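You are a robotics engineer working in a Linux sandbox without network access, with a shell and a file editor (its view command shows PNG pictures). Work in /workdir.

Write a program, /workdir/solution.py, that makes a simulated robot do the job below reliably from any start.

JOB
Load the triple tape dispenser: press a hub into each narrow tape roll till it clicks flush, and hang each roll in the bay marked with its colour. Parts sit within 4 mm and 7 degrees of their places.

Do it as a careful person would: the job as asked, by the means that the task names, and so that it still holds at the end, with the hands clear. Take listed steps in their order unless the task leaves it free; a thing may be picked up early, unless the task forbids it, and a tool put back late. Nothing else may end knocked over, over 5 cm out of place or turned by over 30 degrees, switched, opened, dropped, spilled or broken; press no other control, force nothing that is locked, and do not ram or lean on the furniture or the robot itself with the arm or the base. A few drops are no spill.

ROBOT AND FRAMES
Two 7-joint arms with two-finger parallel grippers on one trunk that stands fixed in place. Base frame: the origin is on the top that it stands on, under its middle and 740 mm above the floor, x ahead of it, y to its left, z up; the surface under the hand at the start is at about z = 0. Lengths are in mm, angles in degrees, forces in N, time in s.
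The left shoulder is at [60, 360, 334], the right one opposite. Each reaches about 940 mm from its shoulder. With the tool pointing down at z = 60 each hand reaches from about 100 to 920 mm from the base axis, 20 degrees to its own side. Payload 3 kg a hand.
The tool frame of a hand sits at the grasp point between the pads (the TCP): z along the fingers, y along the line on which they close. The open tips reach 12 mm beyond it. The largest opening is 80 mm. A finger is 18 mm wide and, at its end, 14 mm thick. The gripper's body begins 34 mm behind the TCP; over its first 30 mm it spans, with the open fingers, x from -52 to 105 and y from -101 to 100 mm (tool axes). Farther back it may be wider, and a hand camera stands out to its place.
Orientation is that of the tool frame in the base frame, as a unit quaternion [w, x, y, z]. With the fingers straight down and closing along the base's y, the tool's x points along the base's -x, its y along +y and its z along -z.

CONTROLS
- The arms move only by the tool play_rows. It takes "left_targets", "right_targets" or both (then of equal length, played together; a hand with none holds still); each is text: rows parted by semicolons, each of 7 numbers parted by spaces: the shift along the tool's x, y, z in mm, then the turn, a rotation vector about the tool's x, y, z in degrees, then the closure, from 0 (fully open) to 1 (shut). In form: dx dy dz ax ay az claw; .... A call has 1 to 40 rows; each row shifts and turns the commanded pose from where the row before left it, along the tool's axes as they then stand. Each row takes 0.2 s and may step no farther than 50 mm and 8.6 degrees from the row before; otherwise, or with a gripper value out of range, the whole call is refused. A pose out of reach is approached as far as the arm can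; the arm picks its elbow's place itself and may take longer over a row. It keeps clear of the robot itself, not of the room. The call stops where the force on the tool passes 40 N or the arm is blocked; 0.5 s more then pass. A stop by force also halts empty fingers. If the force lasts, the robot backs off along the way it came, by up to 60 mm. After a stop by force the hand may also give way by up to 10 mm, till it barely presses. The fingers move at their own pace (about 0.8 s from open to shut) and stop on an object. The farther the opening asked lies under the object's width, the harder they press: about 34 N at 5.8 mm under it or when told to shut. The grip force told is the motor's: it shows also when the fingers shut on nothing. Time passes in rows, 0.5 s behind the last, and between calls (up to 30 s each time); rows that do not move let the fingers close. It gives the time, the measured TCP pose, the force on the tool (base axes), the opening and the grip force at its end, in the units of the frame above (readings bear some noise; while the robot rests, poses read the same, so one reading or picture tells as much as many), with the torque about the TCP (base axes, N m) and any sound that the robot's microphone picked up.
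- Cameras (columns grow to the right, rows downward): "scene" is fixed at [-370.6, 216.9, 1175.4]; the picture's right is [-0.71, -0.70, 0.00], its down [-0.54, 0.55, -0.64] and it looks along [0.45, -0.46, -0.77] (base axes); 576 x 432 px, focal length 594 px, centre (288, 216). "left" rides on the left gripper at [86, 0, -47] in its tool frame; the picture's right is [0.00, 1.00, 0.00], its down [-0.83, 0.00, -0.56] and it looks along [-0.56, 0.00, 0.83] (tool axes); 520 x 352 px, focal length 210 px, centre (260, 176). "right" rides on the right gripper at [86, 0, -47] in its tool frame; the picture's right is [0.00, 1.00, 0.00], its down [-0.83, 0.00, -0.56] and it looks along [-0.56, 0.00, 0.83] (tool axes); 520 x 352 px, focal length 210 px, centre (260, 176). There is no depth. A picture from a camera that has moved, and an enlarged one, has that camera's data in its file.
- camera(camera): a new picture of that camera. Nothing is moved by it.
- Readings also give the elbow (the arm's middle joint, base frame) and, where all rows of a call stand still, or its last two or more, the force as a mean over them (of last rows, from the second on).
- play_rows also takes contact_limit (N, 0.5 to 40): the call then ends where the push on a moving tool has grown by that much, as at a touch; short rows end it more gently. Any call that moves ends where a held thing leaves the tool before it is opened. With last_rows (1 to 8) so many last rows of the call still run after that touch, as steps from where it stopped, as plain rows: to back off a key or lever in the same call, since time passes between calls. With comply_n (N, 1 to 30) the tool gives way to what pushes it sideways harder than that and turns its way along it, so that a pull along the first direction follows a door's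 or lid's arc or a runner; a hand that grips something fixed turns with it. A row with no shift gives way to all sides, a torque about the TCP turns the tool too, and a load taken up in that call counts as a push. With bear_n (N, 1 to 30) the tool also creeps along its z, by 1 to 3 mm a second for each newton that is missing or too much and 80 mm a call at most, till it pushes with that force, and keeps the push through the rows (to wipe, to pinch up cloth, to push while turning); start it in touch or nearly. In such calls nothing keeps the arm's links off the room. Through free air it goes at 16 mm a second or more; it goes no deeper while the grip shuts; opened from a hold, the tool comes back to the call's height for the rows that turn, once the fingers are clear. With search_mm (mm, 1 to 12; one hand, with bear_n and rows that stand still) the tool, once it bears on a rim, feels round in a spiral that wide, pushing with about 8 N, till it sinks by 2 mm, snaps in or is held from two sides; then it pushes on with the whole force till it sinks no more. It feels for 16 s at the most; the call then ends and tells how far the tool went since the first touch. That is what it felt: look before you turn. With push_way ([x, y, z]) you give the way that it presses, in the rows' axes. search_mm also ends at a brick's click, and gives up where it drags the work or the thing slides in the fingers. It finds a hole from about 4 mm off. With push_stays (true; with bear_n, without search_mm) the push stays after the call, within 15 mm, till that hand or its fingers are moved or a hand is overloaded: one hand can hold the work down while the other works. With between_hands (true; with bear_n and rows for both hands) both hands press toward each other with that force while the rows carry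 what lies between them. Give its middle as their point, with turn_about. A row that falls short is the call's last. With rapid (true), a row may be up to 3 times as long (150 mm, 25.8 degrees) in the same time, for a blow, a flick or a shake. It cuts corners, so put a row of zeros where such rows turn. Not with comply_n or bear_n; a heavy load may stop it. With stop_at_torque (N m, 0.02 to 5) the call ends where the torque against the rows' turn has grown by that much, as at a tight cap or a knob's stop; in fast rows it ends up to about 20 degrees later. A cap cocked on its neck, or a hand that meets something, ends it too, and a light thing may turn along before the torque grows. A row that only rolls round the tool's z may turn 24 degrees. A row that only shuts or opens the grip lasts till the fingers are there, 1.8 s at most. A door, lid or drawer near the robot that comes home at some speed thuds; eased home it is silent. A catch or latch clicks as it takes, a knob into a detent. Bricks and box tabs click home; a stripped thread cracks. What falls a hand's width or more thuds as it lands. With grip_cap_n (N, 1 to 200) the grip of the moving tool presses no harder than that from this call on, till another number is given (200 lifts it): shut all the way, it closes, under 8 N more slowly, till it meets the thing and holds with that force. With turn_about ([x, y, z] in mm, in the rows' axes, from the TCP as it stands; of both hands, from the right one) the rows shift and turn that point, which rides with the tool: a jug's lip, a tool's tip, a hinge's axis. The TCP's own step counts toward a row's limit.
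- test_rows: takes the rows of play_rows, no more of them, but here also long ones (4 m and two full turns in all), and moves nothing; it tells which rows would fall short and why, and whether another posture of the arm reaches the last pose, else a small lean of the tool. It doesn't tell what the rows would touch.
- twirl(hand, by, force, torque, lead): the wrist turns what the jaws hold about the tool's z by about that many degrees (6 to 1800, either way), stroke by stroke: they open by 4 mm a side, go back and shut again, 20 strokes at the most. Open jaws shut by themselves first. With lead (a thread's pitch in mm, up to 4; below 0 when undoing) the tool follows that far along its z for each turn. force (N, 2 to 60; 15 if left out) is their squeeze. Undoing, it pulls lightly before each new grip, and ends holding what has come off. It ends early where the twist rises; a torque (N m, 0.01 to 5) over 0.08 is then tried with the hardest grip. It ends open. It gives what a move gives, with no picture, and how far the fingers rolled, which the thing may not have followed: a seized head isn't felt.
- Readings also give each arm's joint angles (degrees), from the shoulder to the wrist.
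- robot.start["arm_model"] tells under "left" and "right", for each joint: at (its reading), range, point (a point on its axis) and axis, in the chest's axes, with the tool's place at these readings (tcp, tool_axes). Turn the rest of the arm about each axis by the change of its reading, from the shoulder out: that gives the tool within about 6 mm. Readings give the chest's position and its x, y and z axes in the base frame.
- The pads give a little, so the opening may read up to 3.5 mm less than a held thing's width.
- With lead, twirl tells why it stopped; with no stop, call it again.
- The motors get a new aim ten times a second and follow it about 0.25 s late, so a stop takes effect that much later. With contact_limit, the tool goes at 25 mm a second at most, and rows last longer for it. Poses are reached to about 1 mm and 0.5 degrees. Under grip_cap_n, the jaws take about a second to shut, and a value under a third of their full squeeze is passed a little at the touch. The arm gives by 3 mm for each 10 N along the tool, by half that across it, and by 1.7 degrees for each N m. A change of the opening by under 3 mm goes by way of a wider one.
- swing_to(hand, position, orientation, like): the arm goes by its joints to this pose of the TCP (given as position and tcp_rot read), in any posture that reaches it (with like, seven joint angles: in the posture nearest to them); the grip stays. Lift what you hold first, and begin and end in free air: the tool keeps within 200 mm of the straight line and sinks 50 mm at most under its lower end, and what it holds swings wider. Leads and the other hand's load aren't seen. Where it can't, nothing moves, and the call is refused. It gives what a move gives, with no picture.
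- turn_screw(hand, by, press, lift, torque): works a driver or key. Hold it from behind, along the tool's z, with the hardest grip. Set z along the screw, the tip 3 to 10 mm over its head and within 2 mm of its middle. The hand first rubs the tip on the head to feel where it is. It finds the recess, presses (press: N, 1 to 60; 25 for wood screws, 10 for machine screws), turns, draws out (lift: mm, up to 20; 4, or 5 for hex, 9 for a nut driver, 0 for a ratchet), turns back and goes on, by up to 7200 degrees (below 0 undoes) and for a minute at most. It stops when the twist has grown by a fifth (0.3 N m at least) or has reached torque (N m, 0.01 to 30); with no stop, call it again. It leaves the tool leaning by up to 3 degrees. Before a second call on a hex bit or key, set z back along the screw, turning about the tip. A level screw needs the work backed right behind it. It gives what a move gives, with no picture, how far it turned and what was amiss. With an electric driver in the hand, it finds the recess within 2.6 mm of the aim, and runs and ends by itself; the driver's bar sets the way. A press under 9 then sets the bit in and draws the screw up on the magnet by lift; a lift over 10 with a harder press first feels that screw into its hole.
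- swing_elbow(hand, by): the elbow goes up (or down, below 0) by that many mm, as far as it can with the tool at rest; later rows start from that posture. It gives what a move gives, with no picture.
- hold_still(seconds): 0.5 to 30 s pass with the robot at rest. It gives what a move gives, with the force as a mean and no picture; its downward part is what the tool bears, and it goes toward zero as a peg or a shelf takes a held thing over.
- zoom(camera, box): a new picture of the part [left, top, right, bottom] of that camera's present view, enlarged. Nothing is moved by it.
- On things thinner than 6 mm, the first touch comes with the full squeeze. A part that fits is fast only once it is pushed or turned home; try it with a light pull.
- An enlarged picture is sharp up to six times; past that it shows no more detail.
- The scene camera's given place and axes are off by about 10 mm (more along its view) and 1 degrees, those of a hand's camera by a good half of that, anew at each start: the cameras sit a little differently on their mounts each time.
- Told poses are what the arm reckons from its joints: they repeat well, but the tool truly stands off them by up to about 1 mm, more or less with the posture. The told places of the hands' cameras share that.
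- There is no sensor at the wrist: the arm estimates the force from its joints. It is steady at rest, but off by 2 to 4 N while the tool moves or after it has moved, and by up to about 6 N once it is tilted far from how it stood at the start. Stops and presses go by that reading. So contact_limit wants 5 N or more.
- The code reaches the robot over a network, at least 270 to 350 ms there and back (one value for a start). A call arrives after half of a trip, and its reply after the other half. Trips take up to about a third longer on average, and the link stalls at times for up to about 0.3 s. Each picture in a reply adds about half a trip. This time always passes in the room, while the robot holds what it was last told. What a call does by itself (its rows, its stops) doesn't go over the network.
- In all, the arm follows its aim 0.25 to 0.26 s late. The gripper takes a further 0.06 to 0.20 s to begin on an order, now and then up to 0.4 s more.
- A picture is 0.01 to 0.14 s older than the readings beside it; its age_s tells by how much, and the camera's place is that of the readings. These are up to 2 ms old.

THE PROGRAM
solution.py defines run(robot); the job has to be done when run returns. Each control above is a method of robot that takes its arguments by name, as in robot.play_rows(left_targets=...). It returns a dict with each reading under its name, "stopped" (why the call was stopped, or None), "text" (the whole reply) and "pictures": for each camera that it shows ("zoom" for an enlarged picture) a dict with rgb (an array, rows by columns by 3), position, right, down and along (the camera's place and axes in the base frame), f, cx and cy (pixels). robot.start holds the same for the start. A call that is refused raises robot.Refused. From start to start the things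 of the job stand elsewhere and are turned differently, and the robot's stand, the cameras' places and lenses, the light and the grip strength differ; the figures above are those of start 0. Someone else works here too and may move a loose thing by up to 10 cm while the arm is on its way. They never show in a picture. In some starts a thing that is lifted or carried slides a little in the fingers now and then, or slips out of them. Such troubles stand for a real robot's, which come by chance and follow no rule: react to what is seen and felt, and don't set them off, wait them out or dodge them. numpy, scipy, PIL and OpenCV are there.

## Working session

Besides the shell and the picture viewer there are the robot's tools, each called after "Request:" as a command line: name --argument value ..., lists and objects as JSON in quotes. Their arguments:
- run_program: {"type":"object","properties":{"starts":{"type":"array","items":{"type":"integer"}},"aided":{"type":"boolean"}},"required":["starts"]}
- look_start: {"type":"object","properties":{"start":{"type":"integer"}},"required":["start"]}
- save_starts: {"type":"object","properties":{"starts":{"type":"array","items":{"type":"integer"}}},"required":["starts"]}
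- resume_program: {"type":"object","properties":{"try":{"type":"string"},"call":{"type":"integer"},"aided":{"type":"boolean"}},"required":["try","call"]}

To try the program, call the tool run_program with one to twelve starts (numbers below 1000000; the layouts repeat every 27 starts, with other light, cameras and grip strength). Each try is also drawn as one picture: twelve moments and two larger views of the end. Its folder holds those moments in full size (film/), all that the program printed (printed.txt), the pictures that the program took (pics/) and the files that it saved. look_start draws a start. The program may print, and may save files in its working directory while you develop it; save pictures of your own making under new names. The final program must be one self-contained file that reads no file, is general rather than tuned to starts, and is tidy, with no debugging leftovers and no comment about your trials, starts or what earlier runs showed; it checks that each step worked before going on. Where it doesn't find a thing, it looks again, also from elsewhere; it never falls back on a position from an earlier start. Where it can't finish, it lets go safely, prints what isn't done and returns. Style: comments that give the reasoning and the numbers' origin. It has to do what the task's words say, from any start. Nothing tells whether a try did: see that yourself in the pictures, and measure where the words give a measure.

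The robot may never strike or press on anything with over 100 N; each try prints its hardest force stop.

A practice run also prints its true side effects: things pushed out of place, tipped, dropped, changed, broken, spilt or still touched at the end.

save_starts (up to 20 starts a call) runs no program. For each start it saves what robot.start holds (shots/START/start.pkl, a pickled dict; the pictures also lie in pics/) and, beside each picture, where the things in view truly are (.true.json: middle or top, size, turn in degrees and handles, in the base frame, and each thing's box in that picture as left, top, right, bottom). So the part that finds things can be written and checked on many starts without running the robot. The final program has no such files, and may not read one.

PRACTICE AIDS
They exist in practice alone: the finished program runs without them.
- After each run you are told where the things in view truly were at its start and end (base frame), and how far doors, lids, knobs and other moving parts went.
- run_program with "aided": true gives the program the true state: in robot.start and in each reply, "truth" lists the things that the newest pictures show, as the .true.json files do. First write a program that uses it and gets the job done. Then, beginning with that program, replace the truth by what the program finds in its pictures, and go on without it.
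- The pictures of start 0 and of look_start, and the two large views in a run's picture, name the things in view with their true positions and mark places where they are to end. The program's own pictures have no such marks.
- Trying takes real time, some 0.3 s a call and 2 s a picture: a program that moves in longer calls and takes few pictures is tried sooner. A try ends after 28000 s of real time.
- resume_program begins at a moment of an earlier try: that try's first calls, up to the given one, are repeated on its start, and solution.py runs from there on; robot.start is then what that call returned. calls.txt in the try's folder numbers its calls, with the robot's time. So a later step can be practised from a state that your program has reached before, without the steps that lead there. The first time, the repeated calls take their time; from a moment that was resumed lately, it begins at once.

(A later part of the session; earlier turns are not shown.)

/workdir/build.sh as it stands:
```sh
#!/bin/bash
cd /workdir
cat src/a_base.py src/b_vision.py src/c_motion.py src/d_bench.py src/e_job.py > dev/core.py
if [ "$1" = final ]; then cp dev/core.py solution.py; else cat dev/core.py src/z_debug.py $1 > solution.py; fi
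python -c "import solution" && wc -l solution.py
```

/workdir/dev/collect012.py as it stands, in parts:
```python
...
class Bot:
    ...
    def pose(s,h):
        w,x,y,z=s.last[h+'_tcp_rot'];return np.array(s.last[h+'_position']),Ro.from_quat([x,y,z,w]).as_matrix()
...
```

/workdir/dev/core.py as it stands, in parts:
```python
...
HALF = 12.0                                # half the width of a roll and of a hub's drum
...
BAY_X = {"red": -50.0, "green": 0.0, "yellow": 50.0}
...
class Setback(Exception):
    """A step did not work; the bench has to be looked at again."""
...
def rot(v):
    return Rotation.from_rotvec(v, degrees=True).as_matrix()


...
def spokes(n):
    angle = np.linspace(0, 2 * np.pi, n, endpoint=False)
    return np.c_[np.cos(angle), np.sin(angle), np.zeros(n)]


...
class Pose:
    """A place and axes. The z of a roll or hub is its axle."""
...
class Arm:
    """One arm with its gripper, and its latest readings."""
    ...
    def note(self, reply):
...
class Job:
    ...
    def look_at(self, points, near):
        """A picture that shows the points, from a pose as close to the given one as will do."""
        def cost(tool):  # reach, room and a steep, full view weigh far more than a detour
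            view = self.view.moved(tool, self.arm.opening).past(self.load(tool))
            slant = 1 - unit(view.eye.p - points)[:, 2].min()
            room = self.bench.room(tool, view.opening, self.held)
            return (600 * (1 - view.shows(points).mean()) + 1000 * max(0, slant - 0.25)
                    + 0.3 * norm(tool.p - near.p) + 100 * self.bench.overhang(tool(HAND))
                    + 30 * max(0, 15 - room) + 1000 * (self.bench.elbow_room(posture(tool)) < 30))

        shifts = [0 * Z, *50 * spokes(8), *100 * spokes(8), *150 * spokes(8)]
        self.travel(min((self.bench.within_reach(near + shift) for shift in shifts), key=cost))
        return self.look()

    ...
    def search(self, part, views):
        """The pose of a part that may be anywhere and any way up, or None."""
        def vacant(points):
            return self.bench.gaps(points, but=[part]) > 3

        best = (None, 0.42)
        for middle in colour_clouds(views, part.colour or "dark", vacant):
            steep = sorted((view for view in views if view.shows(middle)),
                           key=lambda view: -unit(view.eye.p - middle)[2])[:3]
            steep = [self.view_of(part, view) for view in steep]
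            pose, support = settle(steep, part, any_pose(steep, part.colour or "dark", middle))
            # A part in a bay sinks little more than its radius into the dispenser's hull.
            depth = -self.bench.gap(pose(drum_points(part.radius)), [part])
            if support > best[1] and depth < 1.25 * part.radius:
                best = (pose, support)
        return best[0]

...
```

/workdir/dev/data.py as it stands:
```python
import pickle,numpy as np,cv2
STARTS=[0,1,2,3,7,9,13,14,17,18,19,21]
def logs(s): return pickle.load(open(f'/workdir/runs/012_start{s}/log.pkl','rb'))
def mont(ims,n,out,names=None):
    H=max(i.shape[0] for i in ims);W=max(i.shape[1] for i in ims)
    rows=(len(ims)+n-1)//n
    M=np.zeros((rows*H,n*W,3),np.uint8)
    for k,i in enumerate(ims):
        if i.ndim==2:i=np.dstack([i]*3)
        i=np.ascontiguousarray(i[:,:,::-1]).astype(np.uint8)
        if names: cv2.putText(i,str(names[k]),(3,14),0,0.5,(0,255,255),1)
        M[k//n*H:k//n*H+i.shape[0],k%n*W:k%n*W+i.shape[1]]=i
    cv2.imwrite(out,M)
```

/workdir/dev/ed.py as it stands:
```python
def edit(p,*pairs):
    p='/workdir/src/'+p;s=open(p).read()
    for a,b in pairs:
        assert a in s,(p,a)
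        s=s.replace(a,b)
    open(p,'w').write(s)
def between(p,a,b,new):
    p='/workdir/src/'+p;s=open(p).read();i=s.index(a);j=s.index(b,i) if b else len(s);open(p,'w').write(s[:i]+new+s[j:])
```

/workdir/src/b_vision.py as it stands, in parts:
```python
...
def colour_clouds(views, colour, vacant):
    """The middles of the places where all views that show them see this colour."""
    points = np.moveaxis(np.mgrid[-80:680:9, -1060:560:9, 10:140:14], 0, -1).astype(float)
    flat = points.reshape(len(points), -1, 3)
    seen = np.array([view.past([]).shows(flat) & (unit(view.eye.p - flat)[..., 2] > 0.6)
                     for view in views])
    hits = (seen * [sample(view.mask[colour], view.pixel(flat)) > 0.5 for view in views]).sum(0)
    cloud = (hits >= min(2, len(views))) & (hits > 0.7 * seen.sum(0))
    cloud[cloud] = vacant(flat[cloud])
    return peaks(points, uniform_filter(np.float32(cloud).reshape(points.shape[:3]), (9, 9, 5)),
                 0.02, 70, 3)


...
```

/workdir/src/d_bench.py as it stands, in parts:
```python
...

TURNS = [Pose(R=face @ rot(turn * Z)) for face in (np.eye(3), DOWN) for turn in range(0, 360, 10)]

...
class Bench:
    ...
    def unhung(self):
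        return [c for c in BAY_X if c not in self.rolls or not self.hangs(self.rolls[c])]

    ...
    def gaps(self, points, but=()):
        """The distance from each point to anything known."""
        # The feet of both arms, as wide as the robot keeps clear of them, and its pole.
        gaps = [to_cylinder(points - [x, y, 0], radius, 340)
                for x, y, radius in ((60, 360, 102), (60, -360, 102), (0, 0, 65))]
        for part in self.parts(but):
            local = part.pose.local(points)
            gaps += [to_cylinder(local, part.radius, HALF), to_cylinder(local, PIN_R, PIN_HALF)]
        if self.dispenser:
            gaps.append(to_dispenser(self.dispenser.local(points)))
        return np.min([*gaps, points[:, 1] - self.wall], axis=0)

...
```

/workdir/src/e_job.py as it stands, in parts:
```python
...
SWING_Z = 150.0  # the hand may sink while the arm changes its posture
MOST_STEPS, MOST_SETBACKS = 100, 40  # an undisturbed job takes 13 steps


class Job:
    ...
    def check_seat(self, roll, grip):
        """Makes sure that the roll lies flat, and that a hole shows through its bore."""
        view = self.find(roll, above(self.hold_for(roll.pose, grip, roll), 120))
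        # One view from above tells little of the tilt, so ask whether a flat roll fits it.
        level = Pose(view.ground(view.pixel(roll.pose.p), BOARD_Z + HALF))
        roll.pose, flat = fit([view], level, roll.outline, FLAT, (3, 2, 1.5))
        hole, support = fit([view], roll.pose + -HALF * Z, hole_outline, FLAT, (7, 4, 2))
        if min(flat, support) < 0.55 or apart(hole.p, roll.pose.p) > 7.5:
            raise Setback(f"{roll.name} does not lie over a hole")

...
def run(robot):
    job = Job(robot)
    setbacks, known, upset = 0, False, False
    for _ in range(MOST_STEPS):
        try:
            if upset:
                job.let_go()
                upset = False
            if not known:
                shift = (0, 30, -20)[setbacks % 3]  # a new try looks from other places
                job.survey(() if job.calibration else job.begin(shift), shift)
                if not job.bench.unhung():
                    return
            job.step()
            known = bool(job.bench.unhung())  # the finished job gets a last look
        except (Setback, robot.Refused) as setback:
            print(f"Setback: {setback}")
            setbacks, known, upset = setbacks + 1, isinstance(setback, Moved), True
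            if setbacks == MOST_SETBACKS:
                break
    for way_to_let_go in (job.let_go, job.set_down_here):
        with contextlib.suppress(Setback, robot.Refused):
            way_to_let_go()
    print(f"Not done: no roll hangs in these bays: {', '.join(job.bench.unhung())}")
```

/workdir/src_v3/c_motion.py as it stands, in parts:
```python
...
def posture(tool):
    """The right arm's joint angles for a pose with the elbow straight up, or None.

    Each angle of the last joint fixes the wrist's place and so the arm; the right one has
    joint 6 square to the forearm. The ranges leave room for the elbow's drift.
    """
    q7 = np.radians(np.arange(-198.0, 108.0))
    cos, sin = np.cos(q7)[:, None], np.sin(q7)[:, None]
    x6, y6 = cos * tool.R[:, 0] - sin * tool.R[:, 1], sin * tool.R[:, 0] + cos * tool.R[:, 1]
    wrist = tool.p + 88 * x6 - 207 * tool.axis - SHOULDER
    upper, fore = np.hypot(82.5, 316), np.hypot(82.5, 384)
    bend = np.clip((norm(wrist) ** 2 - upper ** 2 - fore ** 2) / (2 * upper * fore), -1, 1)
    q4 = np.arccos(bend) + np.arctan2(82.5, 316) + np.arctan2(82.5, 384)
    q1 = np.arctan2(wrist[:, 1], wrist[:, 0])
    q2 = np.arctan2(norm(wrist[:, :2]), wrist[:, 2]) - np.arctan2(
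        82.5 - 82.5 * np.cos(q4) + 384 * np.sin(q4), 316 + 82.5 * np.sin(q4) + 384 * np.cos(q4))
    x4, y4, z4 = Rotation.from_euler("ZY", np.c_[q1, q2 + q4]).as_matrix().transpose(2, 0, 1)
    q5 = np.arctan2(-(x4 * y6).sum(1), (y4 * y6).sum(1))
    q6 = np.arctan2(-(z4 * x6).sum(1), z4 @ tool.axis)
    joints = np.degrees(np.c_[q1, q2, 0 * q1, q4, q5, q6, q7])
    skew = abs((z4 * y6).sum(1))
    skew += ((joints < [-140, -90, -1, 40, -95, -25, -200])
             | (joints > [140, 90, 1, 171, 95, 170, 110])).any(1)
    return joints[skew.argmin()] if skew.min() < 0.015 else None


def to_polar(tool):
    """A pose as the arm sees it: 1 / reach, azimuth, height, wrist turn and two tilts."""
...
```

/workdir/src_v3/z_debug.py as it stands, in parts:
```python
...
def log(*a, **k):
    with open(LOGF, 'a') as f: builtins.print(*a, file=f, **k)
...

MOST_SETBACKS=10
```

View /tmp/a.png

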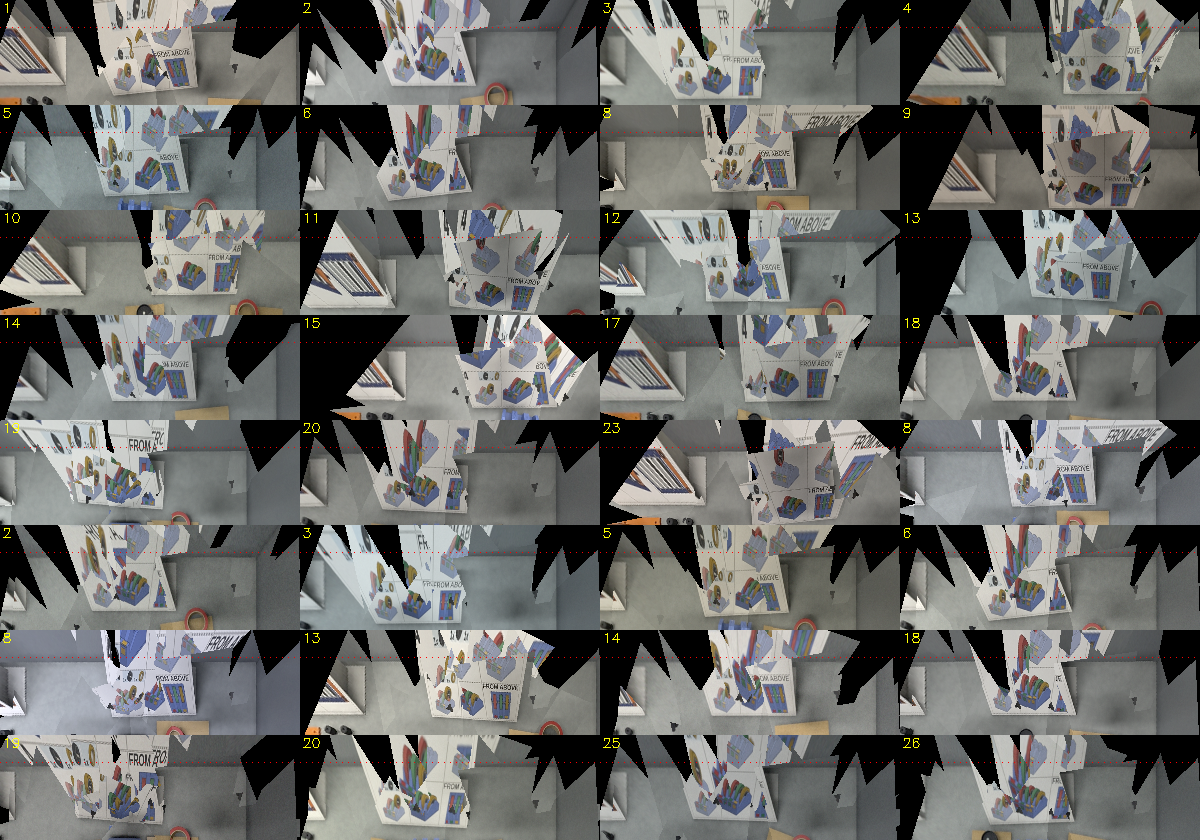

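```bash
cd /workdir/dev && python - <<'E'
from ed import *
edit('c_motion.py',
('''    q7 = np.radians(np.arange(-198.0, 108.0))
''','''    if not -198 < to_polar(tool)[3] < 108:  # a leaning hand has to straighten up on its way
        return None
    q7 = np.radians(np.arange(-198.0, 108.0))
'''))
edit('d_bench.py',
('''        return np.min([*gaps, points[:, 1] - self.wall], axis=0)''','''        return np.min([*gaps, points[:, 1] - self.wall, BACK_WALL - points[:, 0]], axis=0)'''),
('''TURNS = [''','''BACK_WALL = 748.0  # its x; the bench ends 15 short of it
TURNS = ['''))
edit('b_vision.py',('np.mgrid[-80:680:9,','np.mgrid[-80:740:9,'))
edit('e_job.py',
('if min(flat, support) < 0.55 or apart','if flat < 0.55 or support < 0.4 or apart'),
('''MOST_STEPS, MOST_SETBACKS = 100, 40  # an undisturbed job takes 13 steps
''','''MOST_STEPS = 80  # an undisturbed job takes 13
MOST_SETBACKS = 9  # in a row
'''),
('''            known = bool(job.bench.unhung())  # the finished job gets a last look
''','''            setbacks, known = 0, bool(job.bench.unhung())  # the finished job gets a last look
'''))
edit('z_debug.py',('MOST_SETBACKS=10\n',''))
E
cd /workdir; python - <<'E'
import re
L=open('runs/023_start114/log.txt').read();m=re.findall(r'CAL \[(.*?)\] \[(.*?)\]',L)[-1]
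open('dev/res114.py','w').write(f'''
_ji=Job.__init__
def _init(self,robot):
    _ji(self,robot);b=self.bench;b.filled=set(BAY_X);b.pressed=set(BAY_X)
    b.dispenser=Pose([309,30,0],rot(-81*Z));self.calibration=(np.array([{m[0]}]),np.array([{",".join(m[1].split())}]))
    log('CAL', np.round(self.calibration[0], 2).tolist(), self.calibration[1])
Job.__init__=_init
''')
E
./build.sh dev/res114.py; bash dev/plans.sh
```

```text
1711 solution.py
0 18s sw10 dev7 gap20@3w elbow99 lim3 ph30
1 18s sw10 dev7 gap20@7w elbow99 lim0 ph0
2 17s sw9 dev6 gap10@10w elbow34 lim0 ph20
3 18s sw15 dev6 gap8@11w elbow24 lim2 ph0
4 17s sw10 dev6 gap18@9w elbow99 lim3 ph0
5 17s sw6 dev6 gap19@4w elbow19 lim0 ph30
6 16s sw9 dev5 gap11@3 elbow35 lim0 ph30
7 18s sw8 dev6 gap16@11w elbow99 lim0 ph0
8 20s sw6 dev6 gap17@7w elbow18 lim4 ph0 sr45(39,36)
9 20s sw16 dev7 gap16@8w elbow99 lim0 ph10
10 20s sw4 dev6 gap15@7w elbow99 lim5 ph0
11 19s sw7 dev7 gap19@3s elbow99 lim1 ph0
12 18s sw13 dev8 gap23@1w elbow99 lim0 ph20
13 22s sw15 dev7 gap18@5w elbow65 lim1 ph0 Ah33
14 20s sw12 dev7 gap20@3w elbow91 lim0 ph0 sr45(43,30)
15 19s sw10 dev6 gap14@8w elbow99 lim0 ph10
16 18s sw12 dev6 gap20@8w elbow99 lim0 ph0
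17 20s sw11 dev6 gap16@9w elbow99 lim0 ph0
18 22s sw7 dev6 gap14@5w elbow22 lim0 ph0
19 20s sw5 dev6 gap18@7 elbow3 lim0 ph20
20 20s sw9 dev6 gap22@1w elbow20 lim0 ph30
21 19s sw13 dev5 gap19@3 elbow99 lim0 ph20
22 19s sw15 dev6 gap20@7w elbow99 lim3 ph10
23 19s sw10 dev7 gap21@11w elbow99 lim10 ph0
24 19s sw8 dev6 gap22@10w elbow99 lim6 ph0
25 19s sw13 dev6 gap10@10w elbow19 lim0 ph30
26 19s sw7 dev6 gap12@11w elbow27 lim6 ph0
```

Request:
resume_program --try "023_start114" --call 231 --aided true

```text
start 114: the program ran to its end; ended at 724 s after 100 calls; force stops 0; side effects: none; picture: runs/024_start114/film.png
truly, at the start (base frame, mm): triple tape dispenser middle [309.0, 30.0, 46.0], turned -81.0 degrees; narrow red tape roll middle [408.0, -264.0, 24.0], turned -69.0 degrees; narrow green tape roll middle [279.0, -375.0, 24.0], turned 122.0 degrees; narrow yellow tape roll middle [205.0, -224.0, 24.0], turned -143.0 degrees; tape hub middle [251.0, 328.0, 24.0], turned 86.0 degrees; tape hub middle [341.0, 267.0, 24.0], turned 86.0 degrees; tape hub middle [243.0, 220.0, 24.0], turned 86.0 degrees; tape loading leaflet middle [591.0, 57.0, 133.0], turned -85.0 degrees; hub board middle [294.0, 271.0, 6.0], turned -94.0 degrees; steel roller middle [300.0, 413.0, 23.0], turned 90.0 degrees; steel roller middle [300.0, 475.0, 23.0], turned 90.0 degrees; tape roll board middle [291.0, -259.0, 6.0], turned -63.0 degrees
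truly, at the end (base frame, mm): triple tape dispenser middle [309.0, 30.0, 46.0], turned -81.0 degrees; narrow red tape roll middle [336.0, 85.0, 70.0], turned 9.0 degrees; narrow green tape roll middle [344.0, 36.0, 70.0], turned -171.0 degrees; narrow yellow tape roll middle [351.0, -14.0, 70.0], turned 8.0 degrees; tape hub middle [336.0, 85.0, 70.0], turned -171.0 degrees; tape hub middle [351.0, -14.0, 70.0], turned -172.0 degrees; tape hub middle [344.0, 36.0, 70.0], turned 9.0 degrees; tape loading leaflet middle [591.0, 57.0, 133.0], turned -85.0 degrees; hub board middle [294.0, 271.0, 6.0], turned -94.0 degrees; steel roller middle [300.0, 413.0, 23.0], turned 90.0 degrees
Setback: the right hand did not get there (stopped in row 7 (right hand): the held thing left the tool; the commanded pose is now the measured one)
Setback: the green roll is no longer where it was
```

```bash
cd /workdir && grep -n "BENCH\|PRINT\|^> p\|^> grasp\|^> hang\|fit find\|TRUE narrow green\|left the tool" runs/024_start114/log.txt | sed 's/  */ /g; s/ P\[[^P]*P\[[^P]*[{s].*$//' | cut -c1-170 | head -60
```

```text
8: TRUE narrow green tape roll [670.0, -240.0, 21.0] 166.0 180
36: BENCH [red[335.2 84.2 69.3]t89.7,green[ 668.8 -240.9 21. ]t0.0,yellow[350.1 -14. 69.1]t89.8]
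37:> grasp green[ 668.8 -240.9 21. ]t0.0 P[11.4 0. 16.2]t35.0
43: fit find 1 outline [P[ 668. -241.4 21.8]t0.2,0.93]
44: fit find 1 outline [P[ 669.1 -240.5 21. ]t0.0,0.92]
54:> put P[ 418. -410. 54.]t90.0
59: TRUE narrow green tape roll [429.0, -410.0, 96.0] 92.0 92
68:> grasp green[ 418.1 -410. 53.7]t89.8 P[ 0. 0. 51.3]t90.0
72: TRUE narrow green tape roll [417.0, -410.0, 54.0] 90.0 90
74: fit find 1 outline [P[ 416.9 -409.9 53.9]t89.1,0.90]
75: fit find 1 outline [P[ 417.6 -409.9 54. ]t90.0,0.96]
85:> hang green[ 417.6 -410.1 54. ]t90.0
86: 35 go play r t572.9 cpu0.2 [427.3, -373.7, 261.7] F [0, 0, 0] op 0.0 q [-3, -26, 1, 157, 0, 50, 79] ['stopped in row 7 (right hand): the held thing left the tool; the
87:PRINT Setback: the right hand did not get there (stopped in row 7 (right hand): the held thing left the tool; the commanded pose is now the measured one)
96: TRUE narrow green tape roll [529.0, -413.0, 21.0] 46.0 0
119: BENCH [red[335.5 84.3 69.6]t89.9,green[ 515.5 -390.4 47.4]t5.1,yellow[350.1 -14. 69.2]t89.8]
120:> grasp green[ 515.5 -390.4 47.4]t5.1 P[11.4 0. 16.2]t35.0
124: fit find 1 outline [P[ 515.5 -390.4 47.4]t5.1,0.00]
130:PRINT Setback: the green roll is no longer where it was
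160: BENCH [red[335.3 84.4 69.3]t89.7,green[ 526.9 -411.7 24. ]t0.0,yellow[350.6 -14.1 69.2]t89.9]
161:> grasp green[ 526.9 -411.7 24. ]t0.0 P[-14.5 0. 14.5]t45.0
165: fit find 1 outline [P[ 528.7 -413.1 21.3]t0.9,1.00]
166: fit find 1 outline [P[ 528.8 -413.2 21. ]t0.0,1.00]
176:> put P[ 359.1 -267.3 66. ]t90.0
179: TRUE narrow green tape roll [363.0, -277.0, 111.0] -158.0 90
188:> grasp green[ 358.9 -267.6 66.7]t89.7 P[ 0. 0. 51.3]t90.0
194: TRUE narrow green tape roll [360.0, -269.0, 66.0] -158.0 90
196: fit find 1 outline [P[ 360. -269.1 63.9]t89.6,0.99]
197: fit find 1 outline [P[ 360. -269.5 66. ]t90.0,0.94]
207:> hang green[ 360.1 -269.2 66. ]t90.0
212: TRUE narrow green tape roll [294.0, 36.0, 219.0] -172.0 90
216: TRUE narrow green tape roll [343.0, 34.0, 179.0] -171.0 90
225: TRUE narrow green tape roll [344.0, 36.0, 70.0] -171.0 90
243: BENCH [red[335.6 84.4 69. ]t89.6,green[343.6 35.7 68.8]t90.0,yellow[350.5 -13.9 68.8]t89.8]
```

```bash
cd /workdir && sed -n '92,130p' runs/024_start114/log.txt | grep -v TRUE | sed 's/  */ /g' | cut -c1-150; python dev/rp.py 024_start114 $(sed -n '92,130p' runs/024_start114/log.txt | grep camera | awk '{print $1}')
```

```text
> survey [] 30
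 38 go play r t582.4 cpu0.1 [373.1, 65.2, 319.9] F [0, -3, 0] op 7.9 q [36, 17, 20, 96, -4, 97, 4] 
 39 jaws play r t584.0 cpu0.0 [373.2, 65.0, 319.6] F [1, -3, 0] op 79.9 q [36, 17, 20, 96, -4, 97, 4] 
 40 camera
 41 go play r t588.0 cpu0.7 [359.8, -209.6, 321.0] F [0, 0, -2] op 79.9 q [20, -17, 6, 136, 1, 91, -1] 
 42 camera
 43 go play r t592.5 cpu0.8 [364.2, 110.7, 320.0] F [0, -1, 0] op 79.9 q [30, 9, 19, 111, 27, 73, 62] 
 44 camera
> gather {}
 fit hanging 3 outline [P[335.9 84.3 69.8]t89.9,0.89]
 fit hanging 3 outline [P[350. -14. 69.1]t89.8,0.89]
< gather = [the green roll] grip None
 45 go play r t596.0 cpu1.4 [266.8, 160.4, 319.9] F [0, -2, 1] op 79.9 q [36, 9, 25, 111, 26, 72, 62] 
 46 camera
> gather {}
 fit hanging 4 outline [P[335.5 84.3 69.6]t89.9,0.92]
 fit hanging 4 outline [P[350.1 -14. 69.2]t89.8,0.90]
> search the green roll [V,V,V,V]
 fit search 2 outline [P[ 526.5 -411.6 24.1]t0.7,0.95]
 fit search 2 outline [P[ 526.6 -411.6 24. ]t0.0,0.95]
 fit search 2 outline [P[ 405. -367.2 30.5]t41.2,0.00]
 fit search 1 outline [P[ 515.5 -390.4 47.4]t5.1,0.96]
< search the green roll = P[ 515.5 -390.4 47.4]t5.1 grip None
< gather = [] grip None
< survey = None grip None
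 BENCH [red[335.5 84.3 69.6]t89.9,green[ 515.5 -390.4 47.4]t5.1,yellow[350.1 -14. 69.2]t89.8] P[309.1 29.9 -0. ]t0.0 P[ 290.3 -259.2 0. ]t0.0 {'red', 
> grasp green[ 515.5 -390.4 47.4]t5.1 P[11.4 0. 16.2]t35.0
 47 jaws play r t603.4 cpu5.5 [267.2, 160.1, 319.9] F [0, -2, 1] op 27.7 q [36, 9, 25, 111, 26, 72, 62] 
 48 go play r t612.2 cpu0.5 [518.6, -412.3, 185.2] F [0, 0, -1] op 27.7 q [4, 17, -14, 117, 12, 81, -164] 
 49 camera
 fit find 1 outline [P[ 515.5 -390.4 47.4]t5.1,0.00]
> search green[ 515.5 -390.4 47.4]t5.1 [V]
 fit search 1 outline [P[ 532.8 -472.4 8.7]t36.0,0.00]
 fit search 1 outline [P[ 396. -448.2 30.5]t41.2,0.00]
 fit search 1 outline [P[ 495. -349.2 30.5]t41.2,0.00]
< search green[ 515.5 -390.4 47.4]t5.1 = None grip None
PRINT Setback: the green roll is no longer where it was
```

View /tmp/a.png

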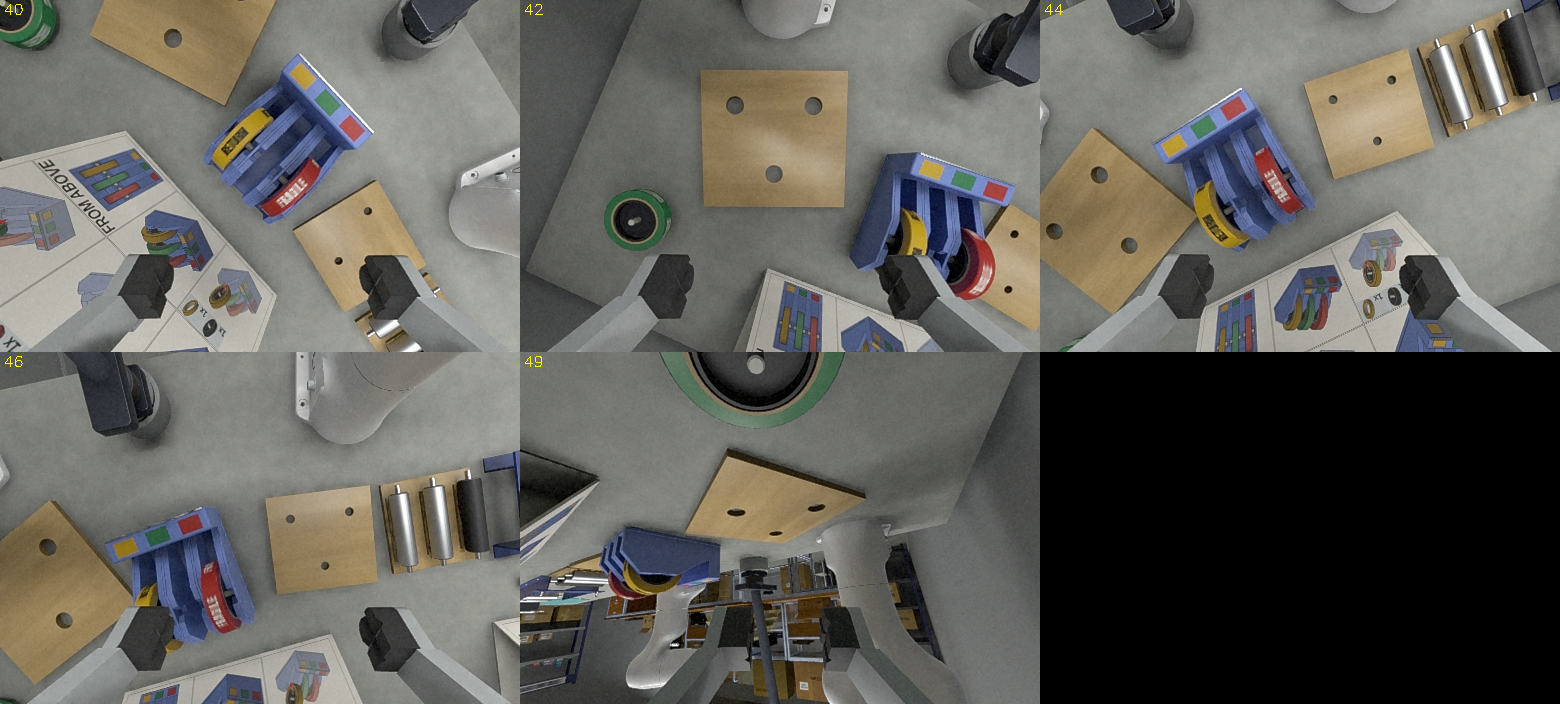

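```bash
cd /workdir/dev && python - <<'E'
from ed import *
edit('e_job.py',
('''        shifts = [0 * Z, *50 * spokes(8)''','''        # With its side of the hand lowered, the camera would look too far along the bench.
        near = near @ Pose(R=rot(max(0, -10 - to_polar(near)[5]) * Y))
        shifts = [0 * Z, *50 * spokes(8)'''),
('''            # A part in a bay sinks''','''            support -= 0.1 * (len(steep) < min(2, len(views)))  # one view leaves the range unsure
            # A part in a bay sinks'''))
E
cat > /workdir/dev/drop2.py <<'E'

# ---- practice only: opens the fingers while an upright roll is on its way, to exercise the recovery
import zlib
_go=Arm.go;_ti=Job.__init__
def _init(self,robot):
    _ti(self,robot);self.arm.job=self;self.rng=np.random.default_rng(zlib.crc32(robot.start['pictures']['scene']['rgb'].tobytes()))
    self.which={1,3,5};self.n=0;self.left_rows=None
Job.__init__=_init
_grasp=Job.grasp
def grasp(self,part,grip):
    self.left_rows=None;_grasp(self,part,grip)
    if grip.width==2*HALF:
        self.n+=1
        if self.n in self.which:self.left_rows=int(self.rng.choice([2,3,4,4,6,8,12,16]))
Job.grasp=grasp
def go(self,*poses,step=40):
    j=getattr(self,'job',None)
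    if j and j.held and j.left_rows is not None:
        rows=self.rows(poses,step)[:40]
        if j.left_rows<=len(rows):
            n=j.left_rows;j.left_rows=None
            self.note(self.robot.play_rows(right_targets=";".join(" ".join(f"{v:.3f}" for v in (*row,1 if i<n-1 else 0.55)) for i,row in enumerate(rows[:n+4]))))
            log('PRINT DROP',j.held.name,(self.pose@j.grip.pose).p);self.closure=0.55
            raise Setback('practice drop')
        j.left_rows-=len(rows)
    _go(self,*poses,step=step)
Arm.go=go
E
cd /workdir; ./build.sh dev/drop2.py; awk 'length>100' dev/core.py
```

```text
1734 solution.py
```

Request:
run_program --starts '[54,55,58,61,63,65,66,70,76,78]' --aided true

```text
start 54: the program ran to its end; ended at 727 s after 321 calls; force stops 0; side effects: reel red was dropped, not set down; reel green was dropped, not set down; picture: runs/025_start54/film.png
truly, at the start (base frame, mm): triple tape dispenser middle [322.0, -369.0, 46.0], turned -93.0 degrees; narrow red tape roll middle [341.0, -743.0, 24.0], turned -157.0 degrees; narrow green tape roll middle [108.0, -695.0, 21.0], turned 140.0 degrees; narrow yellow tape roll middle [132.0, -533.0, 20.0], turned 171.0 degrees; tape hub middle [454.0, -171.0, 21.0], turned -79.0 degrees; tape hub middle [129.0, -137.0, 21.0], turned 93.0 degrees; tape hub middle [253.0, -214.0, 24.0], turned 90.0 degrees; steel roller middle [300.0, 13.0, 23.0], turned 90.0 degrees; steel roller middle [300.0, 75.0, 23.0], turned 90.0 degrees; tape loading leaflet middle [614.0, -370.0, 133.0], turned -90.0 degrees; hub board middle [300.0, -160.0, 6.0], turned -90.0 degrees; roller board middle [300.0, 75.0, 7.0], turned -90.0 degrees; rubber roller middle [300.0, 137.0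, 23.0], turned 90.0 degrees; tape roll board middle [264.0, -643.0, 6.0], turned -104.0 degrees; thumb nut middle [450.0, 245.0, 8.0], turned 90.0 degrees
truly, at the end (base frame, mm): triple tape dispenser middle [322.0, -369.0, 46.0], turned -93.0 degrees; narrow red tape roll middle [360.0, -321.0, 70.0], turned -3.0 degrees; narrow green tape roll middle [356.0, -371.0, 70.0], turned 177.0 degrees; narrow yellow tape roll middle [354.0, -420.0, 70.0], turned 178.0 degrees; tape hub middle [360.0, -321.0, 70.0], turned -3.0 degrees; tape hub middle [354.0, -420.0, 70.0], turned -2.0 degrees; tape hub middle [356.0, -371.0, 70.0], turned -3.0 degrees; hub board middle [300.0, -160.0, 6.0], turned -90.0 degrees; tape loading leaflet middle [614.0, -370.0, 133.0], turned -90.0 degrees; steel roller middle [300.0, 13.0, 23.0], turned 90.0 degrees
Setback: practice drop
Setback: practice drop
Setback: practice drop

start 55: the program ran to its end; ended at 711 s after 328 calls; force stops 0; side effects: none; picture: runs/025_start55/film.png
truly, at the start (base frame, mm): triple tape dispenser middle [266.0, -153.0, 46.0], turned -87.0 degrees; narrow red tape roll middle [373.0, -588.0, 24.0], turned -133.0 degrees; narrow green tape roll middle [196.0, -554.0, 21.0], turned -52.0 degrees; narrow yellow tape roll middle [262.0, -374.0, 24.0], turned -173.0 degrees; tape hub middle [194.0, 107.0, 24.0], turned 95.0 degrees; tape hub middle [293.0, 62.0, 24.0], turned 95.0 degrees; tape hub middle [205.0, 0.0, 24.0], turned 95.0 degrees; tape loading leaflet middle [591.0, -70.0, 133.0], turned -85.0 degrees; tape roll board middle [341.0, -462.0, 6.0], turned -93.0 degrees; hub board middle [246.0, 58.0, 6.0], turned -85.0 degrees
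truly, at the end (base frame, mm): triple tape dispenser middle [266.0, -153.0, 46.0], turned -87.0 degrees; narrow red tape roll middle [299.0, -100.0, 70.0], turned 3.0 degrees; narrow green tape roll middle [301.0, -150.0, 70.0], turned 4.0 degrees; narrow yellow tape roll middle [304.0, -200.0, 70.0], turned 3.0 degrees; tape hub middle [299.0, -100.0, 70.0], turned -177.0 degrees; tape hub middle [301.0, -150.0, 70.0], turned -177.0 degrees; tape hub middle [304.0, -200.0, 70.0], turned -177.0 degrees; tape loading leaflet middle [591.0, -70.0, 133.0], turned -85.0 degrees; hub board middle [246.0, 58.0, 6.0], turned -85.0 degrees; steel roller middle [300.0, 213.0, 23.0], turned 90.0 degrees
Setback: the right hand did not get there (stopped in row 5 (right hand): the held thing left the tool; the commanded pose is now the measured one)
Setback: practice drop
Setback: practice drop
Setback: the green roll is no longer where it was
Setback: practice drop

start 58: the program ran to its end; ended at 741 s after 345 calls; force stops 0; side effects: none; picture: runs/025_start58/film.png
truly, at the start (base frame, mm): triple tape dispenser middle [326.0, -352.0, 46.0], turned -91.0 degrees; narrow red tape roll middle [404.0, -512.0, 24.0], turned -83.0 degrees; narrow green tape roll middle [269.0, -761.0, 20.0], turned 103.0 degrees; narrow yellow tape roll middle [119.0, -550.0, 19.0], turned -130.0 degrees; tape hub middle [197.0, -66.0, 24.0], turned 87.0 degrees; tape hub middle [288.0, -124.0, 24.0], turned 87.0 degrees; tape hub middle [192.0, -174.0, 24.0], turned 87.0 degrees; tape loading leaflet middle [582.0, -325.0, 133.0], turned -90.0 degrees; tape roll board middle [286.0, -602.0, 6.0], turned -89.0 degrees; steel roller middle [300.0,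 13.0, 23.0], turned 90.0 degrees; steel roller middle [300.0, 75.0, 23.0], turned 90.0 degrees; roller board middle [300.0, 75.0, 7.0], turned -90.0 degrees; rubber roller middle [300.0, 137.0, 23.0], turned 90.0 degrees; thumb nut middle [450.0, 245.0, 8.0], turned 90.0 degrees; hub board middle [241.0, -122.0, 6.0], turned -93.0 degrees
truly, at the end (base frame, mm): triple tape dispenser middle [326.0, -352.0, 46.0], turned -91.0 degrees; narrow red tape roll middle [361.0, -303.0, 70.0], turned -1.0 degrees; narrow green tape roll middle [360.0, -355.0, 70.0], turned -1.0 degrees; narrow yellow tape roll middle [360.0, -402.0, 70.0], turned 0.0 degrees; tape hub middle [361.0, -303.0, 70.0], turned 179.0 degrees; tape hub middle [360.0, -355.0, 70.0], turned -1.0 degrees; tape hub middle [360.0, -402.0, 70.0], turned 180.0 degrees; tape loading leaflet middle [582.0, -325.0, 133.0], turned -90.0 degrees; hub board middle [241.0, -122.0, 6.0], turned -93.0 degrees; steel roller middle [300.0, 13.0, 23.0], turned 90.0 degrees; tape roll board middle [286.0, -602.0, 6.0], turned -89.0 degrees
Setback: the right hand did not get there (stopped in row 1 (right hand): the held thing left the tool; the commanded pose is now the measured one)
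Setback: practice drop
Setback: practice drop
Setback: practice drop
Setback: the right hand did not get there (stopped in row 1 (right hand): the held thing left the tool; the commanded pose is now the measured one)

start 61: the program ran to its end; ended at 887 s after 417 calls; force stops 0; side effects: none; picture: runs/025_start61/film.png
truly, at the start (base frame, mm): triple tape dispenser middle [282.0, -351.0, 46.0], turned -90.0 degrees; narrow red tape roll middle [331.0, -535.0, 24.0], turned -104.0 degrees; narrow green tape roll middle [169.0, -732.0, 21.0], turned -91.0 degrees; narrow yellow tape roll middle [124.0, -535.0, 21.0], turned 56.0 degrees; tape hub middle [267.0, -95.0, 24.0], turned 90.0 degrees; tape hub middle [461.0, -258.0, 21.0], turned 179.0 degrees; tape hub middle [267.0, -203.0, 24.0], turned 90.0 degrees; steel roller middle [300.0, 13.0, 23.0], turned 90.0 degrees; hub board middle [314.0, -149.0, 6.0], turned -90.0 degrees; tape loading leaflet middle [615.0, -397.0, 133.0], turned -91.0 degrees; tape roll board middle [264.0, -598.0, 6.0], turned -89.0 degrees; roller board middle [300.0, 75.0, 7.0], turned -90.0 degrees; thumb nut middle [450.0, 245.0, 8.0], turned 90.0 degrees
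truly, at the end (base frame, mm): triple tape dispenser middle [282.0, -351.0, 46.0], turned -90.0 degrees; narrow red tape roll middle [317.0, -300.0, 70.0], turned 180.0 degrees; narrow green tape roll middle [317.0, -351.0, 70.0], turned 0.0 degrees; narrow yellow tape roll middle [317.0, -400.0, 70.0], turned 180.0 degrees; tape hub middle [317.0, -351.0, 70.0], turned 0.0 degrees; tape hub middle [317.0, -300.0, 70.0], turned 180.0 degrees; tape hub middle [317.0, -400.0, 70.0], turned 180.0 degrees; hub board middle [314.0, -149.0, 6.0], turned -90.0 degrees; tape loading leaflet middle [618.0, -396.0, 133.0], turned -91.0 degrees; steel roller middle [300.0, 13.0, 23.0], turned 90.0 degrees; tape roll board middle [264.0, -598.0, 6.0], turned -89.0 degrees
Setback: the right hand did not get there (stopped in row 8 (right hand): the held thing left the tool; the commanded pose is now the measured one)
Setback: the red roll has slipped out of the hand
Setback: practice drop
Setback: the right hand did not get there (stopped in row 1 (right hand): the held thing left the tool; the commanded pose is now the measured one)
Setback: practice drop
Setback: the right arm was stopped (stopped (right hand): the held thing left the tool; the commanded pose is now the measured one)
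Setback: practice drop

start 63: the program ran to its end; ended at 755 s after 329 calls; force stops 0; side effects: reel yellow was dropped, not set down; reel green was dropped, not set down; picture: runs/025_start63/film.png
truly, at the start (base frame, mm): triple tape dispenser middle [310.0, -329.0, 46.0], turned -90.0 degrees; narrow red tape roll middle [291.0, -540.0, 24.0], turned 62.0 degrees; narrow green tape roll middle [178.0, -728.0, 22.0], turned -175.0 degrees; narrow yellow tape roll middle [95.0, -600.0, 24.0], turned 98.0 degrees; tape hub middle [173.0, -31.0, 24.0], turned 84.0 degrees; tape hub middle [261.0, -94.0, 24.0], turned 84.0 degrees; tape hub middle [162.0, -138.0, 24.0], turned 84.0 degrees; tape loading leaflet middle [545.0, -254.0, 133.0], turned -90.0 degrees; tape roll board middle [197.0, -587.0, 6.0], turned -88.0 degrees
truly, at the end (base frame, mm): triple tape dispenser middle [310.0, -329.0, 46.0], turned -90.0 degrees; narrow red tape roll middle [344.0, -279.0, 70.0], turned 0.0 degrees; narrow green tape roll middle [344.0, -330.0, 70.0], turned 0.0 degrees; narrow yellow tape roll middle [346.0, -380.0, 70.0], turned 0.0 degrees; tape hub middle [344.0, -330.0, 70.0], turned 0.0 degrees; tape hub middle [344.0, -279.0, 70.0], turned 0.0 degrees; tape hub middle [346.0, -380.0, 70.0], turned 180.0 degrees; tape loading leaflet middle [545.0, -254.0, 133.0], turned -90.0 degrees; hub board middle [214.0, -89.0, 6.0], turned -96.0 degrees
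Setback: practice drop
Setback: practice drop
Setback: practice drop

start 65: the program ran to its end; ended at 659 s after 300 calls; force stops 0; side effects: reel green was dropped, not set down; reel yellow was dropped, not set down; picture: runs/025_start65/film.png
truly, at the start (base frame, mm): triple tape dispenser middle [308.0, -314.0, 46.0], turned -89.0 degrees; narrow red tape roll middle [397.0, -668.0, 24.0], turned -17.0 degrees; narrow green tape roll middle [174.0, -741.0, 20.0], turned 135.0 degrees; narrow yellow tape roll middle [140.0, -549.0, 19.0], turned -38.0 degrees; tape hub middle [267.0, -36.0, 24.0], turned 95.0 degrees; tape hub middle [365.0, -82.0, 24.0], turned 95.0 degrees; tape hub middle [276.0, -143.0, 24.0], turned 95.0 degrees; tape loading leaflet middle [557.0, -261.0, 133.0], turned -94.0 degrees; tape roll board middle [298.0, -603.0, 6.0], turned -89.0 degrees; hub board middle [318.0, -86.0, 6.0], turned -85.0 degrees
truly, at the end (base frame, mm): triple tape dispenser middle [308.0, -314.0, 46.0], turned -89.0 degrees; narrow red tape roll middle [342.0, -264.0, 70.0], turned -179.0 degrees; narrow green tape roll middle [344.0, -312.0, 70.0], turned 1.0 degrees; narrow yellow tape roll middle [343.0, -365.0, 70.0], turned 1.0 degrees; tape hub middle [344.0, -312.0, 70.0], turned -179.0 degrees; tape hub middle [342.0, -264.0, 70.0], turned -179.0 degrees; tape hub middle [343.0, -365.0, 70.0], turned 1.0 degrees; tape loading leaflet middle [557.0, -261.0, 133.0], turned -94.0 degrees; hub board middle [318.0, -86.0, 6.0], turned -85.0 degrees; steel roller middle [250.0, 63.0, 23.0], turned 90.0 degrees
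Setback: practice drop
Setback: practice drop
Setback: practice drop

start 66: the program ran to its end; ended at 650 s after 292 calls; force stops 0; side effects: none; picture: runs/025_start66/film.png
truly, at the start (base frame, mm): triple tape dispenser middle [278.0, -64.0, 46.0], turned 93.0 degrees; narrow red tape roll middle [442.0, -455.0, 24.0], turned 108.0 degrees; narrow green tape roll middle [240.0, -510.0, 20.0], turned -101.0 degrees; narrow yellow tape roll middle [283.0, -293.0, 24.0], turned -169.0 degrees; tape hub middle [189.0, 223.0, 24.0], turned 80.0 degrees; tape hub middle [273.0, 154.0, 24.0], turned 80.0 degrees; tape hub middle [171.0, 116.0, 24.0], turned 80.0 degrees; tape loading leaflet middle [591.0, -38.0, 133.0], turned -90.0 degrees; tape roll board middle [344.0, -362.0, 6.0], turned -89.0 degrees; steel roller middle [300.0, 313.0, 23.0], turned 90.0 degrees; hub board middle [227.0, 162.0, 6.0], turned -100.0 degrees
truly, at the end (base frame, mm): triple tape dispenser middle [278.0, -64.0, 46.0], turned 93.0 degrees; narrow red tape roll middle [245.0, -115.0, 70.0], turned 3.0 degrees; narrow green tape roll middle [244.0, -66.0, 70.0], turned -177.0 degrees; narrow yellow tape roll middle [241.0, -15.0, 70.0], turned 3.0 degrees; tape hub middle [245.0, -115.0, 70.0], turned -177.0 degrees; tape hub middle [241.0, -15.0, 70.0], turned 3.0 degrees; tape hub middle [244.0, -66.0, 70.0], turned -177.0 degrees; tape loading leaflet middle [591.0, -38.0, 133.0], turned -90.0 degrees; hub board middle [227.0, 162.0, 6.0], turned -100.0 degrees; steel roller middle [300.0, 313.0, 23.0], turned 90.0 degrees
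Setback: there is no room for the hand with the green roll
Setback: practice drop
Setback: practice drop
Setback: practice drop

start 70: the program ran to its end; ended at 667 s after 311 calls; force stops 0; side effects: reel yellow was dropped, not set down; reel red was dropped, not set down; picture: runs/025_start70/film.png
truly, at the start (base frame, mm): triple tape dispenser middle [289.0, -376.0, 46.0], turned -83.0 degrees; narrow red tape roll middle [358.0, -706.0, 24.0], turned 57.0 degrees; narrow green tape roll middle [144.0, -753.0, 21.0], turned 128.0 degrees; narrow yellow tape roll middle [226.0, -556.0, 24.0], turned 178.0 degrees; tape hub middle [239.0, -72.0, 24.0], turned 85.0 degrees; tape hub middle [328.0, -133.0, 24.0], turned 85.0 degrees; tape hub middle [230.0, -179.0, 24.0], turned 85.0 degrees; tape loading leaflet middle [553.0, -294.0, 133.0], turned -86.0 degrees; steel roller middle [300.0, 13.0, 23.0], turned 90.0 degrees; roller board middle [300.0, 75.0, 7.0], turned -90.0 degrees; rubber roller middle [300.0, 137.0, 23.0], turned 90.0 degrees; tape roll board middle [271.0, -638.0, 6.0], turned -102.0 degrees; thumb nut middle [450.0, 245.0, 8.0], turned 90.0 degrees
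truly, at the end (base frame, mm): triple tape dispenser middle [289.0, -376.0, 46.0], turned -83.0 degrees; narrow red tape roll middle [317.0, -324.0, 70.0], turned -173.0 degrees; narrow green tape roll middle [324.0, -371.0, 70.0], turned 8.0 degrees; narrow yellow tape roll middle [331.0, -422.0, 70.0], turned -173.0 degrees; tape hub middle [324.0, -371.0, 70.0], turned -172.0 degrees; tape hub middle [317.0, -324.0, 70.0], turned -173.0 degrees; tape hub middle [331.0, -422.0, 70.0], turned 7.0 degrees; tape loading leaflet middle [553.0, -294.0, 133.0], turned -86.0 degrees; hub board middle [281.0, -129.0, 6.0], turned -95.0 degrees; steel roller middle [300.0, 13.0, 23.0], turned 90.0 degrees
Setback: the green roll has moved
Setback: the green roll has moved
Setback: practice drop
Setback: practice drop
Setback: practice drop
Setback: the yellow roll has moved
Setback: the yellow roll has moved

start 76: the program ran to its end; ended at 556 s after 234 calls; force stops 0; side effects: none; picture: runs/025_start76/film.png
truly, at the start (base frame, mm): triple tape dispenser middle [291.0, -370.0, 46.0], turned -95.0 degrees; narrow red tape roll middle [299.0, -633.0, 24.0], turned 99.0 degrees; narrow green tape roll middle [258.0, -794.0, 21.0], turned -113.0 degrees; narrow yellow tape roll middle [159.0, -607.0, 24.0], turned 87.0 degrees; tape hub middle [227.0, -97.0, 24.0], turned 95.0 degrees; tape hub middle [459.0, -188.0, 21.0], turned -174.0 degrees; tape hub middle [237.0, -205.0, 24.0], turned 95.0 degrees; tape loading leaflet middle [614.0, -370.0, 133.0], turned -90.0 degrees; tape roll board middle [238.0, -643.0, 6.0], turned -81.0 degrees; steel roller middle [300.0, 13.0, 23.0], turned 90.0 degrees; hub board middle [279.0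, -146.0, 6.0], turned -85.0 degrees; steel roller middle [300.0, 75.0, 23.0], turned 90.0 degrees; roller board middle [300.0, 75.0, 7.0], turned -90.0 degrees
truly, at the end (base frame, mm): triple tape dispenser middle [291.0, -370.0, 46.0], turned -95.0 degrees; narrow red tape roll middle [299.0, -634.0, 24.0], turned 99.0 degrees; narrow green tape roll middle [190.0, -723.0, 24.0], turned -120.0 degrees; narrow yellow tape roll middle [168.0, -584.0, 24.0], turned 127.0 degrees; tape hub middle [435.0, -400.0, 21.0], turned 49.0 degrees; tape hub middle [299.0, -634.0, 24.0], turned 141.0 degrees; tape hub middle [237.0, -205.0, 24.0], turned 95.0 degrees; tape loading leaflet middle [614.0, -370.0, 133.0], turned -90.0 degrees; hub board middle [279.0, -146.0, 6.0], turned -85.0 degrees; tape roll board middle [238.0, -643.0, 6.0], turned -81.0 degrees
Setback: the right hand did not get there (stopped in row 5 (right hand): the held thing left the tool; the commanded pose is now the measured one)
Setback: the right hand did not get there (stopped in row 20 (right hand): the held thing left the tool; the commanded pose is now the measured one)
Setback: there is no room for the hand with a hub
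Setback: there is no room for the hand with a hub
Setback: there is no room for the hand with a hub
Setback: there is no room for the hand with a hub
Setback: there is no room for the hand with a hub
Setback: there is no room for the hand with a hub
Setback: there is no room for the hand with a hub
Setback: there is no room for the hand with a hub
Not done: no roll hangs in these bays: red, green, yellow

start 78: the program ran to its end; ended at 668 s after 304 calls; force stops 0; side effects: reel green was dropped, not set down; reel red was dropped, not set down; picture: runs/025_start78/film.png
truly, at the start (base frame, mm): triple tape dispenser middle [291.0, -322.0, 46.0], turned -99.0 degrees; narrow red tape roll middle [361.0, -585.0, 24.0], turned 60.0 degrees; narrow green tape roll middle [171.0, -738.0, 21.0], turned 130.0 degrees; narrow yellow tape roll middle [200.0, -544.0, 24.0], turned -162.0 degrees; tape hub middle [245.0, -52.0, 24.0], turned 85.0 degrees; tape hub middle [335.0, -114.0, 24.0], turned 85.0 degrees; tape hub middle [237.0, -160.0, 24.0], turned 85.0 degrees; tape loading leaflet middle [543.0, -265.0, 133.0], turned -86.0 degrees; tape roll board middle [270.0, -605.0, 6.0], turned -82.0 degrees; hub board middle [288.0, -110.0, 6.0], turned -95.0 degrees
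truly, at the end (base frame, mm): triple tape dispenser middle [291.0, -322.0, 46.0], turned -99.0 degrees; narrow red tape roll middle [333.0, -277.0, 70.0], turned -9.0 degrees; narrow green tape roll middle [326.0, -327.0, 70.0], turned 172.0 degrees; narrow yellow tape roll middle [317.0, -377.0, 70.0], turned -9.0 degrees; tape hub middle [326.0, -327.0, 70.0], turned -8.0 degrees; tape hub middle [333.0, -277.0, 70.0], turned -9.0 degrees; tape hub middle [317.0, -377.0, 70.0], turned 171.0 degrees; tape loading leaflet middle [539.0, -256.0, 133.0], turned -87.0 degrees; hub board middle [288.0, -110.0, 6.0], turned -95.0 degrees; steel roller middle [250.0, 63.0, 23.0], turned 90.0 degrees
Setback: practice drop
Setback: practice drop
Setback: practice drop
```

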